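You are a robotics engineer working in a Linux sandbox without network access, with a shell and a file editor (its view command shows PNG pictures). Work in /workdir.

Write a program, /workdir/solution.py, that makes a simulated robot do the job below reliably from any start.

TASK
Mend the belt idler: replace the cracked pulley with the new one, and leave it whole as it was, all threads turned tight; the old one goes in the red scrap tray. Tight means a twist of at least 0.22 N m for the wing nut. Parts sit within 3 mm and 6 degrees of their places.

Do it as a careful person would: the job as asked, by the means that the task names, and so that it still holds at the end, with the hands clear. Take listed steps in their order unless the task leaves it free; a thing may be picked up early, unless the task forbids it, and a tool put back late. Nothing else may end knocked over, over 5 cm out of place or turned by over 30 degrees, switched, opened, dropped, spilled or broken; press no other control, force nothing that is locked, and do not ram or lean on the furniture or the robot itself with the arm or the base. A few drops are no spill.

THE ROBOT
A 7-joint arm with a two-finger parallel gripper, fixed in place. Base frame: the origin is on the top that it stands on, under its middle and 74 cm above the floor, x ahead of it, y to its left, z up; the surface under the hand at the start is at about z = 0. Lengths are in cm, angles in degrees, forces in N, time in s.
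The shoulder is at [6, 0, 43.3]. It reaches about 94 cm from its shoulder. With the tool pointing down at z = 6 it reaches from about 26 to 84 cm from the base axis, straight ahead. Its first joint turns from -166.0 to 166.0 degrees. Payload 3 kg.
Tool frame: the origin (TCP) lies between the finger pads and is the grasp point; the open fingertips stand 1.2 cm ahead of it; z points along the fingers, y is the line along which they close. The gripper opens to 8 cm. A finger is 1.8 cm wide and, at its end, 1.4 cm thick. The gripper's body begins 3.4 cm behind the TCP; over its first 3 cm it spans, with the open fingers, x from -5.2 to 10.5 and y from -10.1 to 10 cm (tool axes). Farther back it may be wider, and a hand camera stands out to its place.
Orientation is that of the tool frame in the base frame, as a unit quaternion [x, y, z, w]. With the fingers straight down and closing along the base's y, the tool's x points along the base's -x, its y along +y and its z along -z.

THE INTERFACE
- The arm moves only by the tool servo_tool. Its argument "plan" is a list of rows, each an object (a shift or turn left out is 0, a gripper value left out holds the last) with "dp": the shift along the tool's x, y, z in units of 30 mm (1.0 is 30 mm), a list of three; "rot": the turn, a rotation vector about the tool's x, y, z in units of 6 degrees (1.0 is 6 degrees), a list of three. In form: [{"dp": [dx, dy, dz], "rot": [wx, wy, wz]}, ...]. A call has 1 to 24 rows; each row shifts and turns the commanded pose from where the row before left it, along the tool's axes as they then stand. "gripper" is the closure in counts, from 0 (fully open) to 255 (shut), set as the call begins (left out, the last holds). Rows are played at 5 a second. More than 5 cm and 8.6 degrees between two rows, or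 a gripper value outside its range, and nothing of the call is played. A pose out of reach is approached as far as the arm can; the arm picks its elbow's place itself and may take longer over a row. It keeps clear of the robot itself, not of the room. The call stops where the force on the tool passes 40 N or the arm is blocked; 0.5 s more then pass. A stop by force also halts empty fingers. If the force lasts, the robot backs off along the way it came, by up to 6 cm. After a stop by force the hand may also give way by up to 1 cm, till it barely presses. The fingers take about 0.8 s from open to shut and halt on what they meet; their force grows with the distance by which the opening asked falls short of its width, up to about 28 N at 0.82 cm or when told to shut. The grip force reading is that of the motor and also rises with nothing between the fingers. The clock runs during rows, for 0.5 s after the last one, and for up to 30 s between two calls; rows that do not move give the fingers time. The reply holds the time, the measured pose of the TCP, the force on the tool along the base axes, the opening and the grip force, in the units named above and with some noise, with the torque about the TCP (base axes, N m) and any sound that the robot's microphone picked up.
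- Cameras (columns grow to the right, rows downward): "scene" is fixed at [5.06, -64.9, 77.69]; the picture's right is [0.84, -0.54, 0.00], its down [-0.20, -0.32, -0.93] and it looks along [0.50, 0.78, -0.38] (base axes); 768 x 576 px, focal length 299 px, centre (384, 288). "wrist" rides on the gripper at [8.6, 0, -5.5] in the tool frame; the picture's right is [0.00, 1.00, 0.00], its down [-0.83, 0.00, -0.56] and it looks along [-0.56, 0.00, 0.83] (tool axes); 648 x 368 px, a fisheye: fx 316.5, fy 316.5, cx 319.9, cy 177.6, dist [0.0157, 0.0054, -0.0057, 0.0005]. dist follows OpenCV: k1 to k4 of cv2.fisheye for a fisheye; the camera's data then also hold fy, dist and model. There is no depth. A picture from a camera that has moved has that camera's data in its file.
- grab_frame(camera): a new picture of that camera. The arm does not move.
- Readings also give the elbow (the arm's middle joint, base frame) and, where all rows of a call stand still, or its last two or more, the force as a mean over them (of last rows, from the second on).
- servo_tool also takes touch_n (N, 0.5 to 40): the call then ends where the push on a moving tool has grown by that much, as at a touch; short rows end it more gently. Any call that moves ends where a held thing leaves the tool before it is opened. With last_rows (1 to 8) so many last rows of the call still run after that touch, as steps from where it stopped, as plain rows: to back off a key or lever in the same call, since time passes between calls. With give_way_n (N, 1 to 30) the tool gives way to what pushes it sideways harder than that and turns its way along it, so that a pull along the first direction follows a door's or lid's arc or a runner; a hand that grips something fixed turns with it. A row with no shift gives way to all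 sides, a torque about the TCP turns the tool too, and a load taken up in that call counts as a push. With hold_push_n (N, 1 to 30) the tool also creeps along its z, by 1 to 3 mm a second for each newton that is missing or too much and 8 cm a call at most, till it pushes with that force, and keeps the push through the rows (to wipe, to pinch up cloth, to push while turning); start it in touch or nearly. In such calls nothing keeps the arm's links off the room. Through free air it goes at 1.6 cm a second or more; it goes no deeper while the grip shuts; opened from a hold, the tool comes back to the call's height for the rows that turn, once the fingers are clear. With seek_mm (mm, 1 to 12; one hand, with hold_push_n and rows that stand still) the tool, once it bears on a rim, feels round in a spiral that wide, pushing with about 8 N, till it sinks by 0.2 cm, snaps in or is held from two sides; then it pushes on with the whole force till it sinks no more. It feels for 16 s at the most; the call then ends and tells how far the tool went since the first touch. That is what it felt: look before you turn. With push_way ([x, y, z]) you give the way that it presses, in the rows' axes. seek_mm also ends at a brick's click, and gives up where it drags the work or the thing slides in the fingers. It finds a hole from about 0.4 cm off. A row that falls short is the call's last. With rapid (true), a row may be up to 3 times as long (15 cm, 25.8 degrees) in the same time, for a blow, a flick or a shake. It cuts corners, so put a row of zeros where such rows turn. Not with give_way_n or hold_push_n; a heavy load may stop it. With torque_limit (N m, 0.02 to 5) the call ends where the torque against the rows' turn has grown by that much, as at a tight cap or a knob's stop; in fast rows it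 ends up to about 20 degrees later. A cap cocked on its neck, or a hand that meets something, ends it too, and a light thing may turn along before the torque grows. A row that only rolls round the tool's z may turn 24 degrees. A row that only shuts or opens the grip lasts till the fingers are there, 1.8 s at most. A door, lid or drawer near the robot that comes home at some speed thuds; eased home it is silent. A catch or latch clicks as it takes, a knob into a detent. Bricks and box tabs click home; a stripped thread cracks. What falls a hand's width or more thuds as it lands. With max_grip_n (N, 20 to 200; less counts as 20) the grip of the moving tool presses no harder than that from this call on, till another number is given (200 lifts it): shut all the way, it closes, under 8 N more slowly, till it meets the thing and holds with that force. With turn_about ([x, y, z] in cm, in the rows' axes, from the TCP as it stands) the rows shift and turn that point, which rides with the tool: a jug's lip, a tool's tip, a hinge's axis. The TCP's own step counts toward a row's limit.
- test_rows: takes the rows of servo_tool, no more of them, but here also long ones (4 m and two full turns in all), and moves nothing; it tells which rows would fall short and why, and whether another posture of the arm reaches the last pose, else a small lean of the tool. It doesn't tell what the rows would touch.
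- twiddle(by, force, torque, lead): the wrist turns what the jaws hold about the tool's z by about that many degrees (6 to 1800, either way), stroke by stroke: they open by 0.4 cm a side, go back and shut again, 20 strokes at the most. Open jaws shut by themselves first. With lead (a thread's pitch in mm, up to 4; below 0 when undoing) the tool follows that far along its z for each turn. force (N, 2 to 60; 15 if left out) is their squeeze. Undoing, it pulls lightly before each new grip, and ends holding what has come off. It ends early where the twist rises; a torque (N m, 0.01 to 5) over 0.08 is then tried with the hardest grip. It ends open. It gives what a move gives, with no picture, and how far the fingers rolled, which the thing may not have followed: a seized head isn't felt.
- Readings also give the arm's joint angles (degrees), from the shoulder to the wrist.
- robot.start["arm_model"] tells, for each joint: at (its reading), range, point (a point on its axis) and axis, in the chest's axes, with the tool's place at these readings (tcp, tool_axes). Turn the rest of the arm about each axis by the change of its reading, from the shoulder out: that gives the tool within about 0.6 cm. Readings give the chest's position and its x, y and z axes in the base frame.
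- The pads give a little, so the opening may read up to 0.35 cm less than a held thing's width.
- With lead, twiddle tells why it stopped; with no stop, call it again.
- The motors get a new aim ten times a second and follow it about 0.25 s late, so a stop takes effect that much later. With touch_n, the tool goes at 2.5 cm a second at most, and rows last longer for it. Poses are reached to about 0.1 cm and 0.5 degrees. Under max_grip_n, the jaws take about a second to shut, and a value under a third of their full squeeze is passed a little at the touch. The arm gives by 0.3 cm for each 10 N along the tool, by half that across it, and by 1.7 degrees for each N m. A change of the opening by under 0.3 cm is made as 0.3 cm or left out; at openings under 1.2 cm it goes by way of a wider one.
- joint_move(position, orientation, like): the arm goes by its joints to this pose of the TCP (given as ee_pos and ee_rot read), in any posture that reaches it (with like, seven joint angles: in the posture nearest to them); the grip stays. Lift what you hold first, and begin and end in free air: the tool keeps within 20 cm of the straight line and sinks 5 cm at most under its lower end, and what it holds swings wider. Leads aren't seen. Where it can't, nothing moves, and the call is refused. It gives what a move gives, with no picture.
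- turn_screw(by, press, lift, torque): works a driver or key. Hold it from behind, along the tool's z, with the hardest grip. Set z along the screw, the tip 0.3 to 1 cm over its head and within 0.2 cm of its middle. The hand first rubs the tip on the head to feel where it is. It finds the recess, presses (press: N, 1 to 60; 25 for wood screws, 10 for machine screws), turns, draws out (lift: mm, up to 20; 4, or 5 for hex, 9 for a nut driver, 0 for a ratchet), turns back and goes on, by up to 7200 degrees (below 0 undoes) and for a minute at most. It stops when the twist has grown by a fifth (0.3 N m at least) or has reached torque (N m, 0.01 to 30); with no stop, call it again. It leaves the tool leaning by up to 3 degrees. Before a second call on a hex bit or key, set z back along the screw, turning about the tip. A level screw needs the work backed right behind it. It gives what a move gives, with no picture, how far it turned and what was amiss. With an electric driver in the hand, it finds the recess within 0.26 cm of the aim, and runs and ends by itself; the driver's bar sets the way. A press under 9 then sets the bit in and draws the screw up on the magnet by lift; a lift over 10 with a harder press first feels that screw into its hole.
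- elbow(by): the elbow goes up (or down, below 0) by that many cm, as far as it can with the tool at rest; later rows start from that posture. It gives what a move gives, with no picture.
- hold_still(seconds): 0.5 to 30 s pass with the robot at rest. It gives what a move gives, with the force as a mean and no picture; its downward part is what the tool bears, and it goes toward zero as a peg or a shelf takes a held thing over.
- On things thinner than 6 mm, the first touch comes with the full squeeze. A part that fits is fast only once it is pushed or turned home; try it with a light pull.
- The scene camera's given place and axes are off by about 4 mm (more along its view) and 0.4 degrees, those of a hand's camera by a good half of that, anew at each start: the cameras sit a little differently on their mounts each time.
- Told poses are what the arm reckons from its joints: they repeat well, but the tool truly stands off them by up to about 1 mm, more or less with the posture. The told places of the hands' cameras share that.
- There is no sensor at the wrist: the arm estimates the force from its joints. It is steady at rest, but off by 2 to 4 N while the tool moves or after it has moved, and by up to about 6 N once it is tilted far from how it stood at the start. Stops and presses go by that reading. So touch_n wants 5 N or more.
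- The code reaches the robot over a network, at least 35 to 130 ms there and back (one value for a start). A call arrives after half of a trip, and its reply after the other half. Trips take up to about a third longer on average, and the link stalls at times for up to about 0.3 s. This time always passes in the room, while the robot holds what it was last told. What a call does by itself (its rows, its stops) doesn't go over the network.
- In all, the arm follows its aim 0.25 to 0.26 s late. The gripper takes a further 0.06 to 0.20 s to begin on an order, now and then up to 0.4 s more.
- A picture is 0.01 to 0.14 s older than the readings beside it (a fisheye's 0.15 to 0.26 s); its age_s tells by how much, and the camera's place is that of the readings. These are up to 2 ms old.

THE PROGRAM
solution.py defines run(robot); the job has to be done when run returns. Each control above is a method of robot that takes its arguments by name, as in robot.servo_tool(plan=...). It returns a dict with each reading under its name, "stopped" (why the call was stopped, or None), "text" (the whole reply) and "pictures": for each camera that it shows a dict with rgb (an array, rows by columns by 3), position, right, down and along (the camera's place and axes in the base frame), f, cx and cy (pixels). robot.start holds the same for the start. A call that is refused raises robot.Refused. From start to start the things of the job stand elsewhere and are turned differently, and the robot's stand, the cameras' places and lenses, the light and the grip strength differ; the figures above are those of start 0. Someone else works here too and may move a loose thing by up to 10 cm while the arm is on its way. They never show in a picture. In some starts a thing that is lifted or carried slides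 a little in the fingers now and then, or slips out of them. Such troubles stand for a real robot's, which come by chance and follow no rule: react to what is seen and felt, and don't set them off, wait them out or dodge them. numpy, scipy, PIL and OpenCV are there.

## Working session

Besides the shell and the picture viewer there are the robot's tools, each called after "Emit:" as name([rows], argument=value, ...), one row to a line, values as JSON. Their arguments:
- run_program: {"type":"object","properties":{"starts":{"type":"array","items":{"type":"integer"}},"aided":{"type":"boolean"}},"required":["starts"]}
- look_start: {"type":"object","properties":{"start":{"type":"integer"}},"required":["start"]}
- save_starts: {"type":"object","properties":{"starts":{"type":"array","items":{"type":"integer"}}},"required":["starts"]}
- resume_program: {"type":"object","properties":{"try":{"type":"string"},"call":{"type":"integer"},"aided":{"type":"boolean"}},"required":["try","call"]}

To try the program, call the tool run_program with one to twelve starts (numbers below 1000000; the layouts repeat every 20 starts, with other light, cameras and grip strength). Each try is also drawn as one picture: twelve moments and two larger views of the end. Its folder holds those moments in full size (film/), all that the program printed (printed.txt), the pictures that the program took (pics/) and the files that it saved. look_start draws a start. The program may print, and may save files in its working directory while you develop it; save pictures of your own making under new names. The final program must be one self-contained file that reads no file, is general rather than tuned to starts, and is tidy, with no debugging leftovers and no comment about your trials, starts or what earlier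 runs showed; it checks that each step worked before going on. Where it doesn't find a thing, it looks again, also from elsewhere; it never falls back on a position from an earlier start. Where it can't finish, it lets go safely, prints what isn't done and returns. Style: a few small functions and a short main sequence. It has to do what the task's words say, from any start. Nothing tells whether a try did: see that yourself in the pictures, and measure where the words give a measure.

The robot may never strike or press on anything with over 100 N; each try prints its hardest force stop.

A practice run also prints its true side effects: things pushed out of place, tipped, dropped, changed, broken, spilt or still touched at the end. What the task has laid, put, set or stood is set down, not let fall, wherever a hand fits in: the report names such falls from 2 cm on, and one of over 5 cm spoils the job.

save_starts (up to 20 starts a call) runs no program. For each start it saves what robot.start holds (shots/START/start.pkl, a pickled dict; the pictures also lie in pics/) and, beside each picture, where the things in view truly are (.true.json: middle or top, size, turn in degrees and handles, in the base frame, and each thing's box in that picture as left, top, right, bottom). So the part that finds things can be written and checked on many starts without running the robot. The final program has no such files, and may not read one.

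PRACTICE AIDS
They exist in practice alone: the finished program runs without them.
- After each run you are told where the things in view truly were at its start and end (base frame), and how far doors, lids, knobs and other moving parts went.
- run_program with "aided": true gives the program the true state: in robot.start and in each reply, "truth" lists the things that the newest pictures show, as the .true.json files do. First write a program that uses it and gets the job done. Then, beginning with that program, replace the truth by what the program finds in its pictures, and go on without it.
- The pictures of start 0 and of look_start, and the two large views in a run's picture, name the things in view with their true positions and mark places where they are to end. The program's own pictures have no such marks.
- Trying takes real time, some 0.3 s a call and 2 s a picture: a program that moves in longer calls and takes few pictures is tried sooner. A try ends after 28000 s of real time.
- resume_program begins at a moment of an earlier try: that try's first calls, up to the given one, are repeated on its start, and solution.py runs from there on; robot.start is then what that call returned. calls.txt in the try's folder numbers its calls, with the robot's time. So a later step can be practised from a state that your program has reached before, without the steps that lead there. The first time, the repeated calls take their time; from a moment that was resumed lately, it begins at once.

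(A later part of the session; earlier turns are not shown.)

```bash
cd /workdir && ls && cat mk.sh && wc -l src/*.py && cat src/1_head.py src/2_vision.py
```

```text
cal.pkl
crop.py
dev.py
ed.py
inject.py
lib0.py
lib1.py
lib2.py
lying.pkl
mk.sh
mkb.py
mkres.py
mont.py
mont2.py
mr.sh
pics
pr.sh
pr2.sh
rep.sh
resume.py
runs
sheet.py
shots
solution.py
src
src_v1
src_v2
start0
t1.py
t10.py
t11.py
t12.py
t13.py
t14.py
t15.py
t16.py
t17.py
t18.py
t19.py
t2.py
t20.py
t21.py
t22.py
t23.py
t24.py
t25.py
t26.py
t27.py
t28.py
t3.py
t4.py
t5.py
t6.py
t7.py
t8.py
t9.py
tv.py
vis0.py
#!/bin/bash
cd /workdir; cat src/*.py > solution.py; [ "$1" = dev ] && cat dev.py >> solution.py; [ -n "$2" ] && cat $2 >> solution.py; python3 -c "import ast;ast.parse(open('solution.py').read())"; wc -l solution.py
   57 src/1_head.py
  247 src/2_vision.py
  116 src/3_bench.py
  146 src/4_arm.py
  462 src/5_job.py
 1028 total
"""Mend the belt idler: swap the cracked pulley for the new one and do the wing nut up again.

Lengths are in cm and angles in degrees, in the base frame unless a name says otherwise.
A pose is (x, y, z, yaw, tilt). The yaw is the heading in which the hand's camera looks; the
jaws close across that heading. A positive tilt raises the camera, so that it looks down more.
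"""
from contextlib import suppress
from dataclasses import dataclass
from itertools import product

import cv2
import numpy as np
from scipy import ndimage
from scipy.optimize import least_squares, minimize
from scipy.spatial.transform import Rotation as Rot


@dataclass(frozen=True)
class Part:
    """A round part with a flat top and a bore."""
    name: str
    radius: float
    core: float  # radius of the dark middle of its top
    height: float
    hold: float  # height of the TCP above its foot in a grip
    seat: float  # height of its foot on the stud
    gap: float  # opening of the jaws that passes over it


NUT = Part("wing nut", 0.78, 0.43, 1.1, 1.4, 7.2, 5.8)
COLLAR = Part("collar", 1.2, 0.47, 1.2, 1.4, 6.0, 5.0)
OLD = Part("cracked pulley", 2.7, 0.8, 2.5, 2.0, 3.4, 8.0)
NEW = Part("new pulley", 2.7, 1.17, 2.5, 2.0, 3.4, 8.0)
WING = np.array([(0.82, 1.38), (1.36, 2.27), (1.95, 2.3), (2.17, 1.49), (1.66, 0.61), (0.82, 0.39)])  # radius, height
RESTS = ((90, 17), (90, -17), (117, 0))  # tilt and roll of a nut that has fallen over

STUD_TIP = 8.35
THREAD_START = 7.95  # height of the nut's foot where the thread takes it
PITCH = 0.125
TWIST = 0.55  # N m; well over the 0.22 asked for, since the reading is rough
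BOARD_TOP, TRAY_FLOOR, TRAY_RIM = 1.8, 0.4, 3.5
AXIS = np.array([6.0, 0.0])  # of the arm's first joint
FOLDED = 38  # a raised hand that comes nearer to that axis puts the elbow out behind the robot
CAMERA = np.array([8.6, 0.0, -5.5])  # in the tool frame
CELL = 0.5  # of the map of the bench
HOVER, FLIGHT = 12.5, 33  # heights of the TCP: for a close look, and clear of everything


class Trouble(Exception):
    """A step has not worked."""


class Slip(Trouble):
    def __init__(self, part):
        super().__init__(f"the {part.name} slipped out of the fingers")
        self.part = part


# ---------------------------------------------------------------- geometry

def unit(angle):
    return np.stack([np.cos(np.radians(angle)), np.sin(np.radians(angle))], -1)


def at(xy, z):
    xy = np.asarray(xy, float)[..., :2]
    return np.concatenate([xy, np.broadcast_to(z, xy.shape[:-1])[..., None]], -1)


def local(xy, origin, angle):
    """The coordinates of points in a frame with this origin and heading."""
    d = np.asarray(xy)[..., :2] - origin[:2]
    return d @ unit(angle), d @ unit(angle + 90)


def square(centre, half, step):
    ticks = np.arange(-round(half / step), round(half / step) + 1) * step
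    return np.stack(np.meshgrid(ticks, ticks), -1) + np.asarray(centre)[:2]


def ring(radius, count=24):
    return at(radius * unit(np.arange(count) * 360 / count), 0)


def box(x, y, left, right, half_width):
    return (x > left) & (x < right) & (abs(y) < half_width)


def apart(a, b):
    return np.linalg.norm(np.asarray(a)[..., :2] - np.asarray(b)[..., :2], axis=-1)


def azimuth(xy):
    return np.degrees(np.arctan2(xy[..., 1] - AXIS[1], xy[..., 0] - AXIS[0]))


def within(xy, near, far):
    """The point, moved along its radius from the robot until its distance is within these bounds."""
    return AXIS + np.clip(apart(xy, AXIS), near, far)[..., None] * unit(azimuth(xy))


def nearest(angle, target, period=360):
    """The angle, changed by whole periods to lie nearest to the target."""
    return target + (angle - target + period / 2) % period - period / 2


def facing(yaw, tilt):
    return Rot.from_euler("ZY", [yaw, 180 + tilt], degrees=True)


def line(start, end, step, turn=7.5):
    """Poses from start to end, no farther apart than the step and the turn."""
    change = np.asarray(end) - start
    count = max(np.linalg.norm(change[:3]) / step, np.linalg.norm(change[3:]) / turn, 1)
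    return np.linspace(start, end, int(np.ceil(count)) + 1)


def climb(score, start, step):
    """The nearest maximum of a score."""
    simplex = np.vstack([start, start + step * np.eye(len(start))])
    return minimize(lambda x: -score(x), start, method="Nelder-Mead",
                    options=dict(initial_simplex=simplex, xatol=0.002, fatol=1e-4)).x


# ---------------------------------------------------------------- pictures

def sample(image, pixels):
    flat = np.asarray(pixels).reshape(-1, 2).T[::-1]
    layers = [ndimage.map_coordinates(layer, flat, order=1, mode="nearest") for layer in np.moveaxis(image, -1, 0)]
    return np.stack(layers, -1).reshape(*pixels.shape[:-1], -1)


class View:
    """A picture of the hand camera; `mount` corrects the camera's shift and turn on the hand."""

    def __init__(self, picture, mount=np.zeros(6)):
        self.picture = picture
        self.remount(mount)
        self.log = np.log(cv2.GaussianBlur(picture["rgb"].astype(np.float32), (0, 0), 0.8) + 8)
        cast = (self.log - self.log[..., 1:2])[:240, 100:550].reshape(-1, 3)
        grey = cast[abs(cast).max(1) < 0.35]
        self.log -= np.median(grey, 0) if len(grey) > 0.2 * len(cast) else 0
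        gx, gy = (cv2.Sobel(self.log, cv2.CV_32F, *order, scale=1 / 8) for order in ((1, 0), (0, 1)))
        xx, yy, xy = (gx * gx).mean(2), (gy * gy).mean(2), (gx * gy).mean(2)
        self.edges = np.dstack([xx - yy, 2 * xy]) / (xx + yy + 0.04 ** 2)[..., None]

    def remount(self, mount):
        axes = np.array([self.picture[key] for key in ("right", "down", "along")]).T
        self.position = self.picture["position"] + axes @ mount[:3]
        self.axes = axes @ Rot.from_rotvec(mount[3:], degrees=True).as_matrix()
        return self

    def project(self, points):
        x, y, z = np.moveaxis((points - self.position) @ self.axes, -1, 0)
        r, p = np.hypot(x, y) + 1e-9, self.picture
        theta = np.arctan2(r, z)
        bent = theta * np.polyval([*p["dist"][::-1], 1], theta ** 2) / r
        return np.stack([p["cx"] + p["f"] * bent * x, p["cy"] + p["fy"] * bent * y], -1)

    def shows(self, points):
        """Whether points lie in the picture and clear of the open fingers."""
        u, v = np.moveaxis(self.project(points), -1, 0)
        return (abs(u - 324) < 290) & (v > 2) & ((v < 245) | (abs(u - 324) < 95) & (v < 365))

    def colour(self, points):
        """Logarithms of red, green and blue."""
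        return sample(self.log, self.project(points))

    def edge_fit(self, points, tangents):
        """From -1 to 1: how well the picture has edges through the points along the tangents."""
        pixels = self.project(points)
        du, dv = np.moveaxis(self.project(points + 0.01 * tangents) - pixels, -1, 0)
        edges = sample(self.edges, pixels)
        return (edges[..., 0] * (dv * dv - du * du) - edges[..., 1] * 2 * du * dv) / (du * du + dv * dv + 1e-12)


def ramp(value, low, high):
    return np.clip((value - low) / (high - low), 0, 1)


def redness(log):
    return ramp(log[..., 0] - log[..., 1] - abs(log[..., 1] - log[..., 2]), 0.25, 0.45)


def brownness(log):
    warmth = log[..., 0] - log[..., 2]
    return ramp(warmth, 0.25, 0.55) * ramp(log[..., 0] - log[..., 1] - 0.2 * warmth, 0, 0.07) * (1 - redness(log))


def blueness(log):
    return ramp(log[..., 2] - log[..., 0], 0.15, 0.4) * ramp(log[..., 1] - log[..., 0], -0.1, 0.1)


def greyness(log):
    return ramp(np.ptp(log, axis=-1), 0.6, 0.3)


TINTS = {NUT: greyness, COLLAR: blueness, OLD: brownness, NEW: greyness}


def match_shape(view, centre, height, tint, shape, turns):
    """Best place and heading of a flat shape, which tells where the tint is (1) and is not (-1)."""
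    grid, patch = square(centre, 60, 0.4), square((0, 0), 20, 0.4)
    seen = view.shows(at(grid, height))
    image = ((2 * tint(view.colour(at(grid, height))) - 1) * seen).astype(np.float32)
    best = (-1, None, None)
    for angle in turns:
        kernel = shape(*local(patch, np.zeros(2), angle)).astype(np.float32)
        kernel /= 2 * np.where(kernel > 0, kernel[kernel > 0].sum(), -kernel[kernel < 0].sum())
        scores = cv2.filter2D(image, -1, kernel, borderType=cv2.BORDER_CONSTANT)
        peak = np.unravel_index(scores.argmax(), scores.shape)
        best = max(best, (scores[peak], grid[peak], angle), key=lambda found: found[0])
    return best


def board_shape(x, y):
    """The wooden board with its steel arm and bracket; the stud is the origin."""
    steel = box(x, y, -14, -3, 1.5) | box(x, y - 0.5, -14, -8, 4)
    return 2 * (box(x, y, -16, 7, 6) & ~steel) - 1 * box(x, y, -17.5, 8.5, 7.5)


def tray_shape(x, y):
    """The tray, whatever lies in its middle."""
    return 2 * box(x, y, -8.4, 8.4, 6.9) - 1 * box(x, y, -4, 4, 3) - 1 * box(x, y, -10, 10, 8.5)


def core_contrast(view, part, tops, count=24):
    """From -1 to 1: how well the picture has the part's dark middle at each of these points."""
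    tops = np.asarray(tops)[..., None, :]
    pixel = 1.2 * np.linalg.norm(tops - view.position, axis=-1, keepdims=True) / view.picture["f"] * ring(1, count)
    inside, outside = (view.colour(tops + ring(part.core, count) + side * pixel) for side in (-1, 1))
    return np.tanh((outside - inside)[..., 0 if part is OLD else 2] / 0.4).mean(-1)


def likeness(view, part, tops, hollow=True):
    """Up to 1: how well the picture has the part's top about each of these points."""
    around = np.asarray(tops)[..., None, :]
    outline = view.edge_fit(around + ring(part.radius), np.cross([0, 0, 1], ring(1))).mean(-1)
    tint = TINTS[part](view.colour(around + ring((part.radius + part.core) / 2))).mean(-1)
    if not hollow:
        return outline * ramp(tint, 0.2, 0.7)
    return (core_contrast(view, part, tops) + outline) / 2 * (0.4 + 0.6 * ramp(tint, 0.2, 0.7))


def search(view, part, centre, half, floor, allowed=lambda xy: True):
    """The likeness and place of the best match for a part that stands on this floor near the centre."""
    step, top = part.core / 3, floor + part.height
    grid = square(centre, half, step)
    shade = view.colour(at(grid, top))[..., 0 if part is OLD else 2]
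    radii = np.linalg.norm(square((0, 0), 5, 1), axis=-1)
    outside, inside = abs(radii - 4) < 0.7, abs(radii - 2.2) < 0.7
    dark = cv2.filter2D(shade, -1, outside / outside.sum() - inside / inside.sum())
    spots = (dark == ndimage.maximum_filter(dark, 3)) & view.shows(at(grid, top)) & allowed(grid)
    spots = grid[spots][np.argsort(-dark[spots])[:300]]
    places = at((spots[:, None] + square((0, 0), 2 * step, step / 2).reshape(-1, 2)).reshape(-1, 2), top)
    if not len(places):
        return 0, None
    scores = likeness(view, part, places)
    best = climb(lambda xy: core_contrast(view, part, at(xy, top), 48), places[scores.argmax(), :2], step / 4)
    return scores.max(), at(best, floor)


def wing_outline(heading, tilt=0, roll=0, faces=(1,)):
    """Points on the edges of the nut's wings, from the top of its hub, and the tangents there."""
    turn = Rot.from_euler("ZYZ", [heading, tilt, 90 + roll], degrees=True)
    corners = np.array([turn.apply([(side * radius, 0.17 * face, height - NUT.height) for radius, height in WING])
                        for side in (-1, 1) for face in faces])
    sides = np.diff(corners, axis=1)
    points = [corners[:, :-1] + share * sides for share in (0.2, 0.4, 0.6, 0.8)]
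    return np.reshape(points, (-1, 3)), np.reshape([sides] * 4, (-1, 3))


def wing_fit(view, top, *attitude):
    points, tangents = wing_outline(*attitude)
    return view.edge_fit(top + points, tangents).mean()


def wings(view, foot):
    """How well the picture has the wings of a nut that stands at this point, and their heading."""
    return max((wing_fit(view, foot + (0, 0, NUT.height), heading - 90, 0, 0, (-1, 1)), heading)
               for heading in range(0, 180, 3))


def search_fallen(view, centre, half, floor):
    """The best match for a nut on its side: likeness, place, heading from its hub to its wings, and tilt."""
    top = floor + NUT.radius
    sight = at(centre, top) - view.position
    step = np.linalg.norm(sight) / view.picture["f"]
    grid, reach = at(square(centre, half + 2.5, step), top), int(4 / step)
    fits = [np.float32(view.edge_fit(grid, at(unit(angle), 0)) * view.shows(grid)) for angle in (0, 45)]
    matches = []
    for heading, rest in product(range(0, 360, 8), RESTS):
        points, tangents = (v[:, :2] - v[:, 2:] * sight[:2] / sight[2] for v in wing_outline(heading, *rest))
        kernel = np.zeros((2 * reach + 1, 2 * reach + 1, 2))
        np.add.at(kernel, tuple(np.rint(reach + points / step).astype(int).T[::-1]),
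                  unit(2 * np.degrees(np.arctan2(tangents[:, 1], tangents[:, 0]))))
        scores = sum(cv2.filter2D(fit, -1, kernel[..., i], borderType=cv2.BORDER_CONSTANT)
                     for i, fit in enumerate(fits))
        matches.append((scores.max(), *grid.reshape(-1, 3)[scores.argmax(), :2], heading / 10, rest))
    found = []
    for _, *start, rest in sorted(matches)[-6:]:
        x = climb(lambda x: wing_fit(view, at(x, top), 10 * x[2], *rest), np.array(start), 0.15)
        found.append((wing_fit(view, at(x, top), 10 * x[2], *rest), at(x, floor), 10 * x[2], rest[0]))
    return max(found, key=lambda match: match[0])
```

```bash
cd /workdir && cat src/3_bench.py src/4_arm.py
```

```text
# ---------------------------------------------------------------- the bench

def disc(radius):
    return (apart(square((0, 0), radius, CELL), (0, 0)) <= radius).astype(np.uint8)


def bare_table(view, grid, near):
    """Which cells show the plain grey top that reaches unbroken to the cells marked as near."""
    points = at(grid, 0)
    smooth = cv2.GaussianBlur(view.log, (0, 0), 1.0)
    slopes = np.dstack([cv2.Sobel(smooth, cv2.CV_32F, *order, scale=1 / 8) for order in ((1, 0), (0, 1))])
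    busy = cv2.dilate(np.sqrt(2 * (slopes ** 2).mean(2)), np.ones((3, 3)))[..., None]
    plain = view.shows(points) & (sample(busy, view.project(points))[..., 0] < 0.03)
    patches, count = ndimage.label(ndimage.binary_opening(plain & (greyness(view.colour(points)) > 0.5), disc(1)))
    sizes = np.bincount(patches[near], minlength=count + 1) * (np.arange(count + 1) > 0)
    return (sizes > 0.25 * sizes.max())[patches]


def hand_points(gap, held=None):
    """Points on the underside of the hand and of what it holds, in the tool frame."""
    fingers = [(x, side * (gap / 2 + out), z) for x in (-0.9, 0.9) for side in (-1, 1)
               for out, z in ((0, 1.2), (1.4, 1.2), (2.4, -0.8), (3.6, -2.2))]
    body = [(x, y, -3.4) for x in np.linspace(-5.2, 10.5, 12) for y in np.linspace(-10.1, 10.1, 15)
            if x < 3.5 or abs(y) < 4.5]
    wrist = [ring(5.2, 8) - (0, 0, back) for back in (9, 15, 21)]
    load = [ring(radius, 12) + (0, 0, held.hold) for radius in (0.9, 2.7)] if held else []
    return np.vstack([fingers, body, *wrist, *load])


class Bench:
    """What stands where on the table, and how low the hand may come over it."""

    def __init__(self, views, stud, heading):
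        self.stud, self.heading = stud, heading
        self.places = {part: at(stud, part.seat) for part in (NUT, COLLAR, OLD)}
        self.tray, self.blocked = None, []
        self.grid = square(stud, 75, CELL)
        x, y = local(self.grid, stud, heading)
        bare = np.any([bare_table(view, self.grid, box(x, y, -24, 15, 14)) for view in views], axis=0)
        self.unseen = ~np.any([view.shows(at(self.grid, 0)) for view in views], axis=0)
        self.clutter = ~bare & ~box(x, y, -18.5, 9.5, 8)
        stand = box(self.grid[..., 0], self.grid[..., 1] - 4.5, -19, 15, 17.5)
        steel = box(x, y - 1, -14.5, -3, 4)
        self.fixtures = np.max([BOARD_TOP * box(x, y, -16, 7, 6), 4.5 * steel, 10 * stand,
                                STUD_TIP * (np.hypot(x, y) < 0.8)], axis=0)

    def note(self, part, foot):
        self.places[part] = foot
        self.clutter &= apart(self.grid, foot) > part.radius + 1.8

    def note_tray(self, centre, heading):
        self.tray = (centre, heading)
        self.clutter &= ~box(*local(self.grid, *self.tray), -11.5, 11.5, 10)

    def in_tray(self, xy, inset=0):
        return box(*local(xy, *self.tray), inset - 7.2, 7.2 - inset, 5.7 - inset)

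    def on_stud(self, foot):
        return apart(foot, self.stud) < 0.3

    def floor(self, xy):
        """The height on which a loose part stands at this place."""
        if box(*local(xy, self.stud, self.heading), -16, 7, 6):
            return BOARD_TOP
        return TRAY_FLOOR if self.tray and self.in_tray(xy) else 0

    def heights(self, without=None):
        """The map of heights. Unknown things are taken to rise from their edges like the leaflet."""
        clutter = ndimage.binary_opening(self.clutter, disc(1.5))
        rising = 2.75 * (CELL * ndimage.distance_transform_edt(clutter) - 1)
        layers = [self.fixtures, clutter * np.clip(rising * ~self.unseen, TRAY_RIM, 27)]
        if self.tray:
            layers.append(TRAY_RIM * (self.in_tray(self.grid, -0.9) & ~self.in_tray(self.grid)))
        for part, foot in self.places.items():
            radius, height = WING.max(0) if part is NUT else (part.radius, part.height)
            layers.append((foot[2] + height) * (apart(self.grid, foot) < radius + 0.3) * (part is not without))
        return np.max(layers, axis=0).astype(np.float32)

    def read(self, chart, xy):
        cells = np.rint((xy[..., :2] - self.grid[0, 0]) / CELL).astype(int).clip(0, len(chart) - 1)
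        return chart[cells[..., 1], cells[..., 0]]

    def lowest(self, poses, points, margin, without):
        """For each pose the least height of the TCP at which the points keep the margin from everything."""
        chart = cv2.dilate(self.heights(without), disc(margin))
        turned = np.array([facing(*pose[3:]).apply(points) for pose in poses])
        return (self.read(chart, turned[..., :2] + poses[:, None, :2]) - turned[..., 2]).max(1)

    def crowding(self, poses, gap, part):
        """For each pose a measure of how close the hand comes to anything but the part."""
        tried = sum(np.all(abs(poses - pose) < (2, 2, 9, 20, 9), axis=1) for pose in self.blocked)
        return 100 * tried + sum(weight * (self.lowest(poses, hand_points(gap), margin, part) - poses[:, 2]).clip(0)
                                 for margin, weight in ((0.5, 20), (1, 6), (2, 2), (3, 0.5)))

    def open_ground(self, margin=0, tried=()):
        """A test for places in reach where a loose part may lie, this far from tall things and not yet tried."""
        heights = self.heights()
        chart = (heights < 12) & (cv2.dilate(heights, disc(margin)) < 25) & ~self.unseen
        chart &= np.all([abs(apart(self.grid, AXIS) - 50) < 36, *(apart(self.grid, xy) > 2 for xy in tried)], axis=0)
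        return lambda xy: self.read(chart, xy)

    def parking_spots(self, part):
        """Roomy spots on the table, near the stud."""
        heights = self.heights(part)
        room, from_tall = (CELL * ndimage.distance_transform_edt(heights <= limit) for limit in (0, 11))
        reachable = abs(apart(self.grid, AXIS) - 52) < 18
        distance = np.maximum(apart(self.grid, self.stud), 13)
        cost = distance + 6 * np.maximum(6 - room, 0) + 2 * np.maximum(17 - from_tall, 0) + 100 * ~reachable
        return at(self.grid.reshape(-1, 2)[np.argsort(cost, axis=None)[:20:5]], 0)

    def tray_spots(self):
        """Spots in the tray that leave a pulley clear of its walls."""
        spots = square(self.tray[0], 4, 1).reshape(-1, 2)
        return at(spots[self.in_tray(spots, OLD.radius + 0.9)], TRAY_FLOOR)


# ---------------------------------------------------------------- the arm

class Arm:
    """Moves the hand through poses and keeps book of where the robot has been told to hold it."""

    def __init__(self, robot):
        self.robot, self.reply = robot, robot.start
        self.mount = np.zeros(6)
        self.held = None
        self.take_bearings()

    @property
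    def position(self):
        return np.array(self.reply["ee_pos"], float)

    def take_bearings(self):
        self.told, self.told_turn = self.position, Rot.from_quat(self.reply["ee_rot"])
        x, y, _ = self.told_turn.as_matrix().T
        yaw = nearest(np.degrees(np.arctan2(-y[0], y[1])), azimuth(self.told) + 45)
        self.pose = np.array([*self.told, yaw, 5 * round(np.degrees(np.arcsin(x[2])) / 5)])

    def rows(self, poses):
        """The rows that lead through the poses, rounded as the robot plays them, and where they end."""
        position, turn, rows = self.told, self.told_turn, []
        for pose in poses:
            shift = turn.inv().apply(pose[:3] - position).round(2)
            twist = (turn.inv() * facing(*pose[3:])).as_rotvec(degrees=True).round(1)
            position, turn = position + turn.apply(shift), turn * Rot.from_rotvec(twist, degrees=True)
            rows.append({"dp": (shift / 3).tolist(), "rot": (twist / 6).tolist()})
        return rows, position, turn

    def call(self, control, **arguments):
        try:
            self.reply = control(**arguments)
        except self.robot.Refused as refusal:
            self.take_bearings()
            raise Trouble(f"the robot refused a move ({refusal})") from None
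        return self.reply["stopped"]

    def play(self, rows, **options):
        """Plays rows; returns why they stopped, where the options ask for a stop."""
        stopped = self.call(self.robot.servo_tool, plan=rows, **options)
        astray = np.linalg.norm(self.position - self.told) > 0.8
        if stopped or astray or "seek_mm" in options:
            self.take_bearings()
        if self.held and (self.reply["opening"] < 0.3 or "left the tool" in (stopped or "")):
            part, self.held = self.held, None
            raise Slip(part)
        if (stopped or astray) and not {"touch_n", "torque_limit", "seek_mm"} & set(options):
            raise Trouble(f"the hand did not get there ({stopped or 'out of reach'})")
        return stopped

    def follow(self, poses, **options):
        for first in range(0, len(poses), 24):
            rows, self.told, self.told_turn = self.rows(poses[first:first + 24])
            self.pose = poses[first + len(rows) - 1].copy()
            stopped = self.play(rows, **options)
            if stopped:
                return stopped
        return None

    def move(self, xy=None, z=None, yaw=None, tilt=None, step=3, **options):
        x, y = (None, None) if xy is None else xy[:2]
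        goal = [now if new is None else new for now, new in zip(self.pose, (x, y, z, yaw, tilt))]
        return self.follow(line(self.pose, goal, step)[1:], **options)

    def centre(self, xy, z=None):
        """Brings the hand exactly over a point, in spite of the friction in its joints."""
        self.move(xy, z, step=1)
        for _ in range(4):
            if apart(self.position, xy) < 0.035:
                break
            self.move(self.pose[:2] + 0.6 * (xy[:2] - self.position[:2]))

    def lower(self, z, step=0.15):
        """Feels its way down; tells whether it touched something."""
        return self.move(z=z, step=step, touch_n=7) is not None

    def roll(self, yaw, rise=0, turn=20, **options):
        """Turns the upright hand about its own axis."""
        count = max(int(np.ceil(abs(yaw - self.pose[3]) / turn)), 1)
        steps = np.linspace((0, 0), (-rise, self.pose[3] - yaw), count + 1)
        sinks, twists = np.diff(steps[:, 0].round(2)), np.diff(steps[:, 1].round(1))
        self.told = self.told + self.told_turn.apply([0, 0, sinks.sum()])
        self.told_turn = self.told_turn * Rot.from_rotvec([0, 0, twists.sum()], degrees=True)
        self.pose[2:4] = self.pose[2] + rise, yaw
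        return self.play([{"dp": [0, 0, sink / 3], "rot": [0, 0, twist / 6]}
                          for sink, twist in zip(sinks.tolist(), twists.tolist())], **options)

    def wait(self, **options):
        return self.play([{"dp": [0, 0, 0]}] * 3, **options)

    def open(self, gap=8.0):
        self.held = None
        if abs(self.reply["opening"] - gap) > 0.2:
            self.wait(gripper=round(255 * (1 - gap / 8)))

    def grip(self, part, widest=0):
        self.wait(gripper=255)
        if not 2 * part.radius - 0.45 < self.reply["opening"] < max(2 * part.radius, widest) + 0.45:
            self.open(part.gap)
            raise Trouble(f"the jaws did not shut on the {part.name}")
        self.held = part

    def can_reach(self, *poses):
        path = [line(start, end, 20, 60)[1:] for start, end in zip((self.pose, *poses), poses)]
        return "would fall short" not in self.robot.test_rows(plan=self.rows(np.vstack(path))[0])

    def straighten(self, limit):
        """Raises an elbow that has swung out to the side by more than the limit."""
        for _ in range(4):
            if abs(self.reply["joint angles"][2]) < limit:
                break
            self.call(self.robot.elbow, by=20)
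            self.take_bearings()

    def rise(self):
        """Lifts the empty hand clear of everything, or as near to that as this posture allows."""
        self.move(z=max(self.pose[2], HOVER))
        self.move(tilt=0)
        self.straighten(20)
        try:
            self.move(within(self.pose, FOLDED, 80), FLIGHT)
        except Trouble:
            if self.reply["stopped"] or self.pose[2] < 22:
                raise

    def fly(self, pose):
        """Takes the empty hand to a pose high above the table, and ends with the elbow up."""
        if self.pose[2] < FLIGHT - 1:
            self.rise()
        bearing, start = azimuth(pose), self.robot.start["joint angles"]
        stopped = self.call(self.robot.joint_move, position=pose[:3].tolist(),
                            orientation=facing(*pose[3:]).as_quat().tolist(),
                            like=[bearing, start[1], 0, start[3], 0, start[5], bearing - pose[3]])
        self.take_bearings()
        if stopped:
            raise Trouble(f"the hand did not get there ({stopped})")

    def look(self):
        self.reply = self.robot.hold_still(seconds=0.5)
        if not self.held:
            self.told = self.told + 0.25 * (self.position - self.told)
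        return View(self.robot.grab_frame(camera="wrist")["pictures"]["wrist"], self.mount)
```

```bash
cd /workdir && cat src/5_job.py; cat dev.py; cat inject.py; cat rep.sh
```

```text
# ---------------------------------------------------------------- finding things

SURE = 0.5  # likeness from which a part counts as seen


def look_down(arm, xy, turn=90, height=52):
    """A picture from high above a point, or as near to that as is safe, with the hand turned from outward."""
    yaw = azimuth(xy) + turn
    camera = at(within(xy, FOLDED + 4 - 10 * unit(turn)[0], 56), height)
    arm.fly(np.r_[camera - facing(yaw, 25).apply(CAMERA), yaw, 25])
    return arm.look()


def look_about(arm, xy, height=52):
    """Pictures from above of a place, and then of the table to both sides of it."""
    for swing in (0, -25, 25, -50, 50):
        for turn in (90, 150, 40):
            with suppress(Trouble):
                yield look_down(arm, AXIS + 48 * unit(azimuth(xy) + swing) if swing else xy, turn, height)


def find_board(arm):
    """The rough place of the stud and the heading of the board."""
    for view in look_about(arm, within(arm.position, 48, 48)):
        score, stud, _ = match_shape(view, view.position, BOARD_TOP, brownness, board_shape, range(0, 360, 5))
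        if score > 0.4:
            view = look_down(arm, stud, 20)
            score, stud, heading = match_shape(view, stud, BOARD_TOP, brownness, board_shape, range(0, 360, 5))
            if score > 0.52:
                return stud, heading
    raise Trouble("the idler is not to be seen")


def measure_stud(arm, stud):
    """Sights the nut from all round; that gives the stud's exact place and the camera's true mount."""
    sightings, bearing, top = [], azimuth(stud), NUT.seat + NUT.height
    fit = np.r_[stud, arm.mount]

    def misfit(x):
        errors = [(view.remount(x[2:]).project(at(x[:2], top)) - pixel) / 0.5 for view, pixel in sightings]
        return np.concatenate([*errors, x[2:] / 0.25])

    arm.fly(np.r_[within(stud, FOLDED, 70), FLIGHT, bearing + 180, 0])
    for z, turn in ((17, 180), (13, 180), (13, 90), (13, 0), (13, -90), (9, None)):
        if turn is None and len(sightings) < 3:
            break
        across = None if turn is not None else wings(sightings[-1][0], at(fit[:2], NUT.seat))[1] + 90
        arm.move(yaw=bearing + turn if across is None else nearest(across, bearing - 15, 180))
        arm.move(fit[:2], z)
        view = arm.look()
        score, foot = search(view, NUT, fit[:2], 2 if not sightings else 1, NUT.seat)
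        if score > 0.45:
            sightings.append((view, view.project(at(foot, top))))
            fit = least_squares(misfit, fit, loss="soft_l1", f_scale=2).x
            arm.mount = fit[2:]
    if len(sightings) < 4 or np.median(abs(misfit(fit)[:-6])) > 3:
        raise Trouble("the wing nut is not to be seen on the stud")
    return fit[:2]


def survey(arm):
    """Maps the bench round the idler."""
    arm.open()
    stud, heading = find_board(arm)
    side = np.clip(nearest(heading - 90 - azimuth(stud), 45), -35, 125)
    views = [look_down(arm, stud, side + turn) for turn in (-67.5, -22.5, 22.5, 67.5)]
    stud = measure_stud(arm, stud)
    bench = Bench([view.remount(arm.mount) for view in views], stud, heading)
    score, centre, turn = max((spot_tray(view) for view in views), key=lambda found: found[0])
    if score > 0.6:
        bench.note_tray(centre, turn)
    score, foot = max((search(view, NEW, stud, 55, 0, bench.open_ground()) for view in views),
                      key=lambda found: found[0])
    if score > 0.6:
        bench.note(NEW, foot)
    return bench


def spot_tray(view):
    return match_shape(view, view.position, 3, redness, tray_shape, range(0, 180, 5))


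def find_tray(arm, bench):
    for view in look_about(arm, bench.tray[0] if bench.tray else bench.stud, 42):
        score, centre, heading = spot_tray(view)
        if 0.4 < score < 0.7:
            score, centre, heading = spot_tray(look_down(arm, centre, 90, 42))
        if score > 0.65:
            return bench.note_tray(centre, heading)
    raise Trouble("the scrap tray is not to be seen")


def spot_on_stud(view, bench, part):
    """Where the part's foot is, if the picture shows it on the stud."""
    heights = np.arange(part.seat - 0.2, STUD_TIP, 0.04)
    feet = np.concatenate([at(square(bench.stud, 0.1, 0.05).reshape(-1, 2), z) for z in heights])
    scores = likeness(view, part, feet + (0, 0, part.height), hollow=part is NUT)
    return at(bench.stud, max(feet[scores.argmax(), 2], part.seat)) if scores.max() > 0.42 else None


def convincing(view, part, score, foot):
    """Whether a match counts as seen; screw heads and a pulley's bore look much like the hub of the nut."""
    return score > SURE if part is not NUT else score > SURE + 0.08 and wings(view, foot)[0] > 0.08


def spot_loose(view, bench, part, centre, half):
    """Where the part's foot is, if the picture shows it standing near the centre."""
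    found = [search(view, part, centre, half, floor, bench.open_ground()) for floor in (0, BOARD_TOP)]
    score, foot = max(found, key=lambda match: match[0])
    if score > SURE and foot[2] != bench.floor(foot):
        score, foot = search(view, part, foot, 2.5, bench.floor(foot))
    return foot if convincing(view, part, score, foot) else None


def guesses(arm, bench, part):
    """Places worth a close look for a part, the likeliest first, and how far about each to look."""
    last, tried = bench.places.get(part), []
    if last is not None:
        yield last, 14
        if 0.3 < apart(last, bench.stud) < 6:
            yield bench.stud, 14
    for view in look_about(arm, bench.stud if last is None else last, 42):
        untried = bench.open_ground(10, tried)
        score, foot, *_ = search_fallen(view, last, 13, 0) if part is NUT else (0, None)
        if score < SURE + 0.1 or not untried(foot):
            score, foot = search(view, part, view.position, 45, 0, untried)
        if score > SURE:
            tried.append(foot)
            yield foot, 3


def find(arm, bench, part):
    """Finds a part and leaves the hand above it; returns where its foot is and the picture."""
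    for guess, half in guesses(arm, bench, part):
        on_stud = bench.on_stud(guess)
        try:
            pose = stud_pose(bench) if on_stud else best_pose(arm, bench, part, [guess], part.gap, attitudes(), True)
            travel(arm, bench, pose, HOVER + 0.5 * on_stud)
        except Trouble:
            continue
        arm.open()
        view = arm.look()
        foot = spot_on_stud(view, bench, part) if on_stud else None
        if foot is None:
            foot = spot_loose(view, bench, part, guess, half)
            if part is NUT and stand_up(arm, bench, view, *((guess, 0.61) if foot is None else (foot, 0.68))):
                raise Trouble("the wing nut keeps falling over")
        if foot is not None:
            bench.note(part, foot)
            return foot, view
        bench.blocked.append(pose)
    raise Trouble(f"the {part.name} is not to be seen")


# ---------------------------------------------------------------- moving parts

def stud_pose(bench, tilt=0):
    """The pose at the stud in which the jaws close across the board."""
    return np.array([*bench.stud, HOVER, nearest(bench.heading, azimuth(bench.stud) + 45, 180), tilt])


def attitudes(yaws=range(0, 360, 15), tilt=0, leeway=(0, 15, -15)):
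    """Yaws and tilts to choose from, each with its cost."""
    return [(yaw, tilt + more, 0.2 * abs(more)) for yaw in yaws for more in leeway]


def best_pose(arm, bench, part, feet, gap, choices, look=False):
    """The pose in reach that leaves the hand most room while it has the part at one of these places."""
    table = np.array([(*foot[:2], foot[2] + part.hold, nearest(yaw, azimuth(foot) + 45), tilt, cost)
                      for foot in feet for yaw, tilt, cost in choices], float)
    poses, costs = table[:, :5], table[:, 5]
    if look:
        poses[:, :2] = within(poses, 26, 76)
    costs += bench.crowding(poses, gap, part) + abs(poses[:, 3] - arm.pose[3]) / 180
    order = np.argsort(costs + 0.1 * apart(poses, np.mean(feet, axis=0)))
    turned = poses[:, 3] - azimuth(poses)
    lean = -poses[:, 4] * np.cos(np.radians(turned))
    likely = (abs(turned - 45) < 155) & (apart(poses, AXIS) < 77 + 0.26 * lean)
    for pose in poses[order[likely[order]][:60]]:
        above = np.r_[pose[:2], HOVER, pose[3:]]
        if arm.can_reach(above, above if look else pose):
            return pose
    raise Trouble(f"the place of the {part.name} is out of reach")


def travel(arm, bench, goal, height=0):
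    """Takes the hand over the goal, as low as is safe but no lower than the height."""
    guard = {}
    if arm.pose[2] > FLIGHT - 5 and not arm.held:
        arm.fly(np.r_[within(goal, FOLDED, 70), FLIGHT, goal[3:]])
        guard["touch_n"] = 15
    path = line(arm.pose, np.r_[goal[:2], arm.pose[2], goal[3:]], 2)
    needed = bench.lowest(path, hand_points(8, arm.held), 1.5, arm.held)
    needed = np.maximum(np.maximum(needed, TRAY_RIM + (arm.held or NUT).hold) + 1.2, height)
    ramps = 1.5 * apart(path[:, None], path)
    path[:, 2] = np.maximum((needed - ramps).max(1), arm.pose[2] - ramps[0])
    if path[0, 2] > arm.pose[2] + 0.1:
        arm.move(z=path[0, 2], step=1 if arm.held else 2.5)
    if arm.follow(path[1:], **guard) or path[-1, 2] > needed[-1] + 0.1 and arm.move(z=needed[-1], **guard):
        raise Trouble("something is in the way of the hand")
    arm.straighten(40)
    arm.move(yaw=goal[3])


def take(arm, bench, part, foot, view):
    (take_off if bench.on_stud(foot) else pick_up)(arm, bench, part, foot, view)


def take_off(arm, bench, part, foot, view):
    """Lifts a part off the stud."""
    if part is NUT:
        unscrew(arm, bench, foot, wings(view, foot)[1])
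    else:
        reach_for(arm, bench, part, foot)
    arm.move(z=STUD_TIP + 0.6 + part.hold, step=0.3)


def pick_up(arm, bench, part, foot, view):
    """Grips a loose part; the nut is taken by its hub, with the wings aslant between the jaws."""
    choices = attitudes(wings(view, foot)[1] + np.array([-20, 160, 20, 200])) if part is NUT else attitudes()
    travel(arm, bench, best_pose(arm, bench, part, [foot], part.gap, choices), foot[2] + part.height + 4.7)
    score, seen = search(arm.look(), part, foot, 1.5, foot[2])
    if score < 0.3:
        raise Trouble(f"the {part.name} has moved")
    reach_for(arm, bench, part, seen)


def reach_for(arm, bench, part, foot, widest=0):
    arm.open(part.gap)
    arm.centre(foot)
    for _ in range(2):
        if not arm.lower(foot[2] + part.hold, 0.25):
            arm.centre(foot, foot[2] + part.hold)
            return arm.grip(part, widest)
    bench.blocked.append(arm.pose)
    raise Trouble(f"something is in the way of the {part.name}")


def stand_up(arm, bench, view, near, sure):
    """Sees to a nut that lies on its side near this place; tells whether there was one.

    The hand takes it by the tips of its wings and swings over, which puts it on its foot.
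    One that lies hemmed in or on its wings is first laid on its hub in the open.
    """
    score, place, heading, tilt = search_fallen(view, near, 2, bench.floor(near))
    if score < sure or abs(place[2] - bench.read(bench.heights(NUT), place)) > 0.5:
        return False
    bench.note(NUT, place)
    place = place + at(0.2 * unit(heading), 0.15)
    pose = best_pose(arm, bench, NUT, [place], NUT.gap, [(heading + 180, -20, -25), *attitudes()])
    travel(arm, bench, pose, place[2] + 6)
    reach_for(arm, bench, NUT, place, 2 * WING[:, 0].max())
    swing = 0 if pose[4] != -20 else 65 if tilt == 90 else tilt - 90
    set_down(arm, bench, bench.parking_spots(NUT), attitudes(pose[3] + np.arange(60, 301, 15), pose[4] + swing, [0]))
    return True


def over_tray(arm):
    """Whether the camera sees the tray's floor under the hand."""
    points = at(arm.position, TRAY_FLOOR) + ring(3)
    return redness(arm.look().colour(points[local(points, arm.position, arm.pose[3])[0] < 0])).mean() > 0.6


def set_down(arm, bench, spots, choices=None):
    """Stands the part that the hand holds on the best of these spots."""
    part, gap = arm.held, arm.reply["opening"] + 1.3
    pose = best_pose(arm, bench, part, spots, gap, choices or attitudes(tilt=arm.pose[4], leeway=[0]))
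    travel(arm, bench, pose)
    if spots[0][2] == TRAY_FLOOR and not over_tray(arm):
        raise Trouble("the scrap tray has moved")
    for _ in range(3):
        arm.lower(pose[2] - 0.6, 0.2)
        if arm.position[2] < pose[2] + 1.1:
            arm.open(gap)
            return bench.note(part, at(pose, spots[0][2]))
    bench.clutter |= apart(bench.grid, pose) < 3
    raise Trouble(f"something is in the way of the {part.name}")


def put_on_stud(arm, bench):
    """Slides the part that the hand holds down the stud, as far as it goes without turning."""
    part = arm.held
    travel(arm, bench, stud_pose(bench, arm.pose[4]))
    arm.centre(bench.stud, STUD_TIP + 1.2 + part.hold)
    rest = THREAD_START if part is NUT else part.seat
    down = arm.told_turn.inv().apply([0, 0, -1]).round(3).tolist()
    for _ in range(3):
        arm.lower(rest + part.hold - 0.7)
        seated = part is not NUT and arm.position[2] < rest + part.hold + 0.25
        if not seated and "it sank" not in (arm.wait(hold_push_n=10, seek_mm=5, push_way=down) or ""):
            break
        if arm.position[2] < rest + part.hold + 0.9:
            arm.open(part.gap)
            return bench.note(part, at(bench.stud, rest))
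    raise Trouble(f"the {part.name} does not go on the stud")


# ---------------------------------------------------------------- the thread

def grip_nut(arm, bench, foot, yaw, towards):
    """Takes the nut on the stud by its hub, at the yaw or half a turn from it."""
    arm.move(yaw=nearest(yaw, towards, 180))
    reach_for(arm, bench, NUT, foot)


def regrip(arm, bench, yaw, foot_z):
    """Lets go of the nut on the stud and takes it again after half a turn of the hand."""
    arm.open(NUT.gap)
    arm.roll(yaw)
    arm.move(bench.stud, foot_z + NUT.hold)
    arm.grip(NUT)


def unscrew(arm, bench, foot, heading):
    """Turns the nut in half turns until a light pull lifts it."""
    end, height = azimuth(bench.stud) + 135, foot[2]
    grip_nut(arm, bench, foot, heading + 25, end - 150)
    for stroke in range(24):
        rise = PITCH * (end - arm.pose[3]) / 360
        arm.roll(end, rise, 20 if stroke else 10)
        height += rise
        if height > THREAD_START + 0.75 * PITCH:
            if not arm.move(z=THREAD_START + NUT.hold + 0.8, step=0.1, touch_n=7):
                return
            arm.move(z=THREAD_START + NUT.hold)
        regrip(arm, bench, end - 180, min(height, THREAD_START))
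    raise Trouble("the wing nut does not come off")


def screw_on(arm, bench, foot, heading):
    """Turns the nut on the stud in half turns until it is tight."""
    end, height = azimuth(bench.stud) - 45, min(foot[2], THREAD_START)
    grip_nut(arm, bench, at(foot, height), heading - 25, end + 150)
    try:
        for _ in range(24):
            near_seat = height < NUT.seat + 1.5 * PITCH
            height = max(height - PITCH * (arm.pose[3] - end) / 360, NUT.seat)
            while arm.pose[3] > end + 1:
                sink = PITCH * (arm.pose[3] - end) / 360 * (height > NUT.seat)
                stopped = arm.roll(end, -sink, 10 if near_seat else 20, torque_limit=0.45)
                if (stopped or near_seat) and draw_tight(arm):
                    return
            regrip(arm, bench, end + 180, height)
        raise Trouble("the wing nut does not come tight")
    finally:
        arm.open(NUT.gap)


def draw_tight(arm):
    """Turns the nut on in small steps as long as it resists; tells whether it is tight."""
    twists = []
    while len(twists) < 12 and min(twists[-2:], default=1) > 0.15:
        arm.roll(arm.pose[3] - 2.5)
        twists.append(arm.reply["torque"][2])
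        if len(twists) > 1 and min(twists[-2:]) > TWIST:
            return True
    return False


# ---------------------------------------------------------------- the job

def take_aside(arm, bench, part):
    foot, view = find(arm, bench, part)
    if apart(foot, bench.stud) > 9:
        return True
    take(arm, bench, part, foot, view)
    set_down(arm, bench, bench.parking_spots(part))
    return False


def scrap(arm, bench, part):
    find_tray(arm, bench)
    foot, view = find(arm, bench, part)
    if bench.in_tray(foot):
        return True
    take(arm, bench, part, foot, view)
    set_down(arm, bench, bench.tray_spots(), attitudes(tilt=arm.pose[4]))
    return False


def fit(arm, bench, part):
    foot, view = find(arm, bench, part)
    if bench.on_stud(foot) and foot[2] < part.seat + 0.4:
        return True
    take(arm, bench, part, foot, view)
    put_on_stud(arm, bench)
    return False


def fasten(arm, bench, part):
    foot, view = find(arm, bench, part)
    if not bench.on_stud(foot):
        take(arm, bench, part, foot, view)
        put_on_stud(arm, bench)
        foot, view = find(arm, bench, part)
    if bench.on_stud(foot):
        screw_on(arm, bench, foot, wings(view, foot)[1])
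        foot, _ = find(arm, bench, part)
    return bench.on_stud(foot) and foot[2] < part.seat + 0.4


STEPS = [("take off the wing nut", take_aside, NUT),
         ("take off the collar", take_aside, COLLAR),
         ("put the cracked pulley in the scrap tray", scrap, OLD),
         ("fit the new pulley", fit, NEW),
         ("fit the collar", fit, COLLAR),
         ("fit and tighten the wing nut", fasten, NUT),
         ("check that the cracked pulley is still in the tray", scrap, OLD)]


def free_hand(arm, bench):
    if arm.held:
        set_down(arm, bench, bench.parking_spots(arm.held))


def carry_out(step, arm, bench, part):
    """Repeats a step until its own look shows that it is done."""
    trouble = Trouble(f"the {part.name} does not stay where it is put")
    for _ in range(12):
        try:
            free_hand(arm, bench)
            if step(arm, bench, part):
                return
        except Slip as slip:
            trouble = slip
            bench.note(slip.part, at(arm.position, bench.floor(arm.position)))
        except Trouble as other:
            trouble = other
    raise trouble


def persist(times, action, *arguments):
    for _ in range(times - 1):
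        with suppress(Trouble):
            return action(*arguments)
    return action(*arguments)


def withdraw(arm, bench):
    """Sets down what the hand holds, where it stands if need be, and lifts the hand clear."""
    with suppress(Trouble):
        free_hand(arm, bench)
    with suppress(Trouble):
        if arm.held:
            arm.lower(0)
        arm.open()
        arm.move(z=max(arm.pose[2], 20))


def run(robot):
    arm, bench, steps = Arm(robot), None, list(STEPS)
    try:
        bench = persist(3, survey, arm)
        while steps:
            _, step, part = steps[0]
            carry_out(step, arm, bench, part)
            steps.pop(0)
    except Trouble as trouble:
        print(f"Stopped: {trouble}. Not done: {'; '.join(name for name, *_ in steps)}.")
    withdraw(arm, bench)


# ---- development only
import time as _time, traceback as _tb, pickle as _pk
_depth=[0]; _R=[None]; _n=[0]; _calls=[0]
def _log(*a):
    with open('log.txt','a') as f: print(' '*_depth[0]+' '.join(str(x) for x in a),file=f)
def _s(x):
    if isinstance(x,Part): return x.name
    if isinstance(x,np.ndarray): return str(x.round(2).tolist()) if x.size<8 else 'arr'
    if isinstance(x,(float,np.floating)): return '%.2f'%x
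    if isinstance(x,(tuple,list)): return '('+','.join(filter(None,(_s(y) for y in x[:6])))+')'
    if isinstance(x,(int,str,bool,np.bool_,type(None))): return str(x)
    if isinstance(x,View): return 'v%d'%x.picture['n']
    return ''
def _wrap(name,enter=True,owner=None):
    f=getattr(owner,name) if owner else globals()[name]
    def g(*a,**k):
        head=name+_s(a)
        if enter: _log('>',head,'#%d'%_calls[0]); _depth[0]+=1
        try: r=f(*a,**k)
        except Exception as e:
            _log('!!',name,type(e).__name__,e); raise
        finally:
            if enter: _depth[0]-=1
        if not enter or r is not None: _log('=',head if not enter else name,'->',_s(r))
        return r
    if owner: setattr(owner,name,g)
    else: globals()[name]=g
for _x in 'survey measure_stud find_tray find take_off pick_up set_down put_on_stud unscrew screw_on draw_tight stand_up'.split(): _wrap(_x)
for _x in 'search match_shape spot_on_stud wings search_fallen best_pose'.split(): _wrap(_x,False)
class _Proxy:
    def __init__(s,r): s.r=r; s.start=r.start; s.Refused=r.Refused
    def __getattr__(s,name):
        def f(**k):
            _calls[0]+=1; r=getattr(s.r,name)(**k)
            if name=='grab_frame':
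                _n[0]+=1
                for p in r['pictures'].values(): p['n']=_n[0]; _pk.dump(dict(pic=p,truth=r.get('truth'),mount=_A[0].mount),open('v%d.pkl'%_n[0],'wb'))
            elif name!='test_rows' and (r['stopped'] or 'heard' in r['text'] or 'out of reach' in r['text'] or k.get('gripper')==255 or name in('elbow','joint_move') or (name=='servo_tool' and len(k['plan'])==1 and abs(k['plan'][0].get('rot',[0,0,0])[2]-2.5/6)<.01)):
                _log('.',name[:5],{a:b for a,b in k.items() if a not in('plan','push_way','orientation','like','position')},'t',r['time_s'],r['ee_pos'],'F',r['contact_force'],'T',r['torque'][2],'op',r['opening'],'j3',r['joint angles'][2],(r['joint angles'] if name=='joint_move' else ''),[l[:60] for l in r['text'].split('\n') if l.startswith(('heard','stopped','out of','the tool went'))])
            return r
        return f
_A=[None]; _init=Arm.__init__
def _i(s,r): _A[0]=s; _init(s,r)
Arm.__init__=_i
_run=run
def run(robot):
    _run(_Proxy(robot)); _log('END',_A[0].reply['time_s'],_A[0].mount.round(2))

# ---- development only: let go of parts in mid-carry
_follow=Arm.follow; _rng=[None]; _drops=[0]; _P={NUT:.6,COLLAR:.6,OLD:.3,NEW:.4}; _MAX=3
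def _f(s,poses,**o):
    if _rng[0] is None: _rng[0]=np.random.default_rng(int(abs(s.robot.start['pictures']['wrist']['rgb'].astype(int).sum())))
    r=_rng[0]
    if s.held and not o and len(poses)>3 and apart(poses[0],poses[-1])>5 and _drops[0]<_MAX and r.random()<_P[s.held]:
        _drops[0]+=1; k=int(r.integers(1,len(poses)-1)); part=s.held; s.held=None
        _follow(s,poses[:k]); p=s.position; _follow(s,poses[k:k+2],gripper=0)
        _log('!! DROP',part.name,p); raise Slip(part)
    return _follow(s,poses,**o)
Arm.follow=_f
#!/bin/bash
# troubles per run
for d in runs/$1*; do echo "== $d $(tail -1 $d/log.txt) $(cat $d/printed.txt)"; grep -n '!!\|heard\|left the\|out of reach' $d/log.txt | grep -v elbow | cut -c1-170 | head -${2:-8}; done
```

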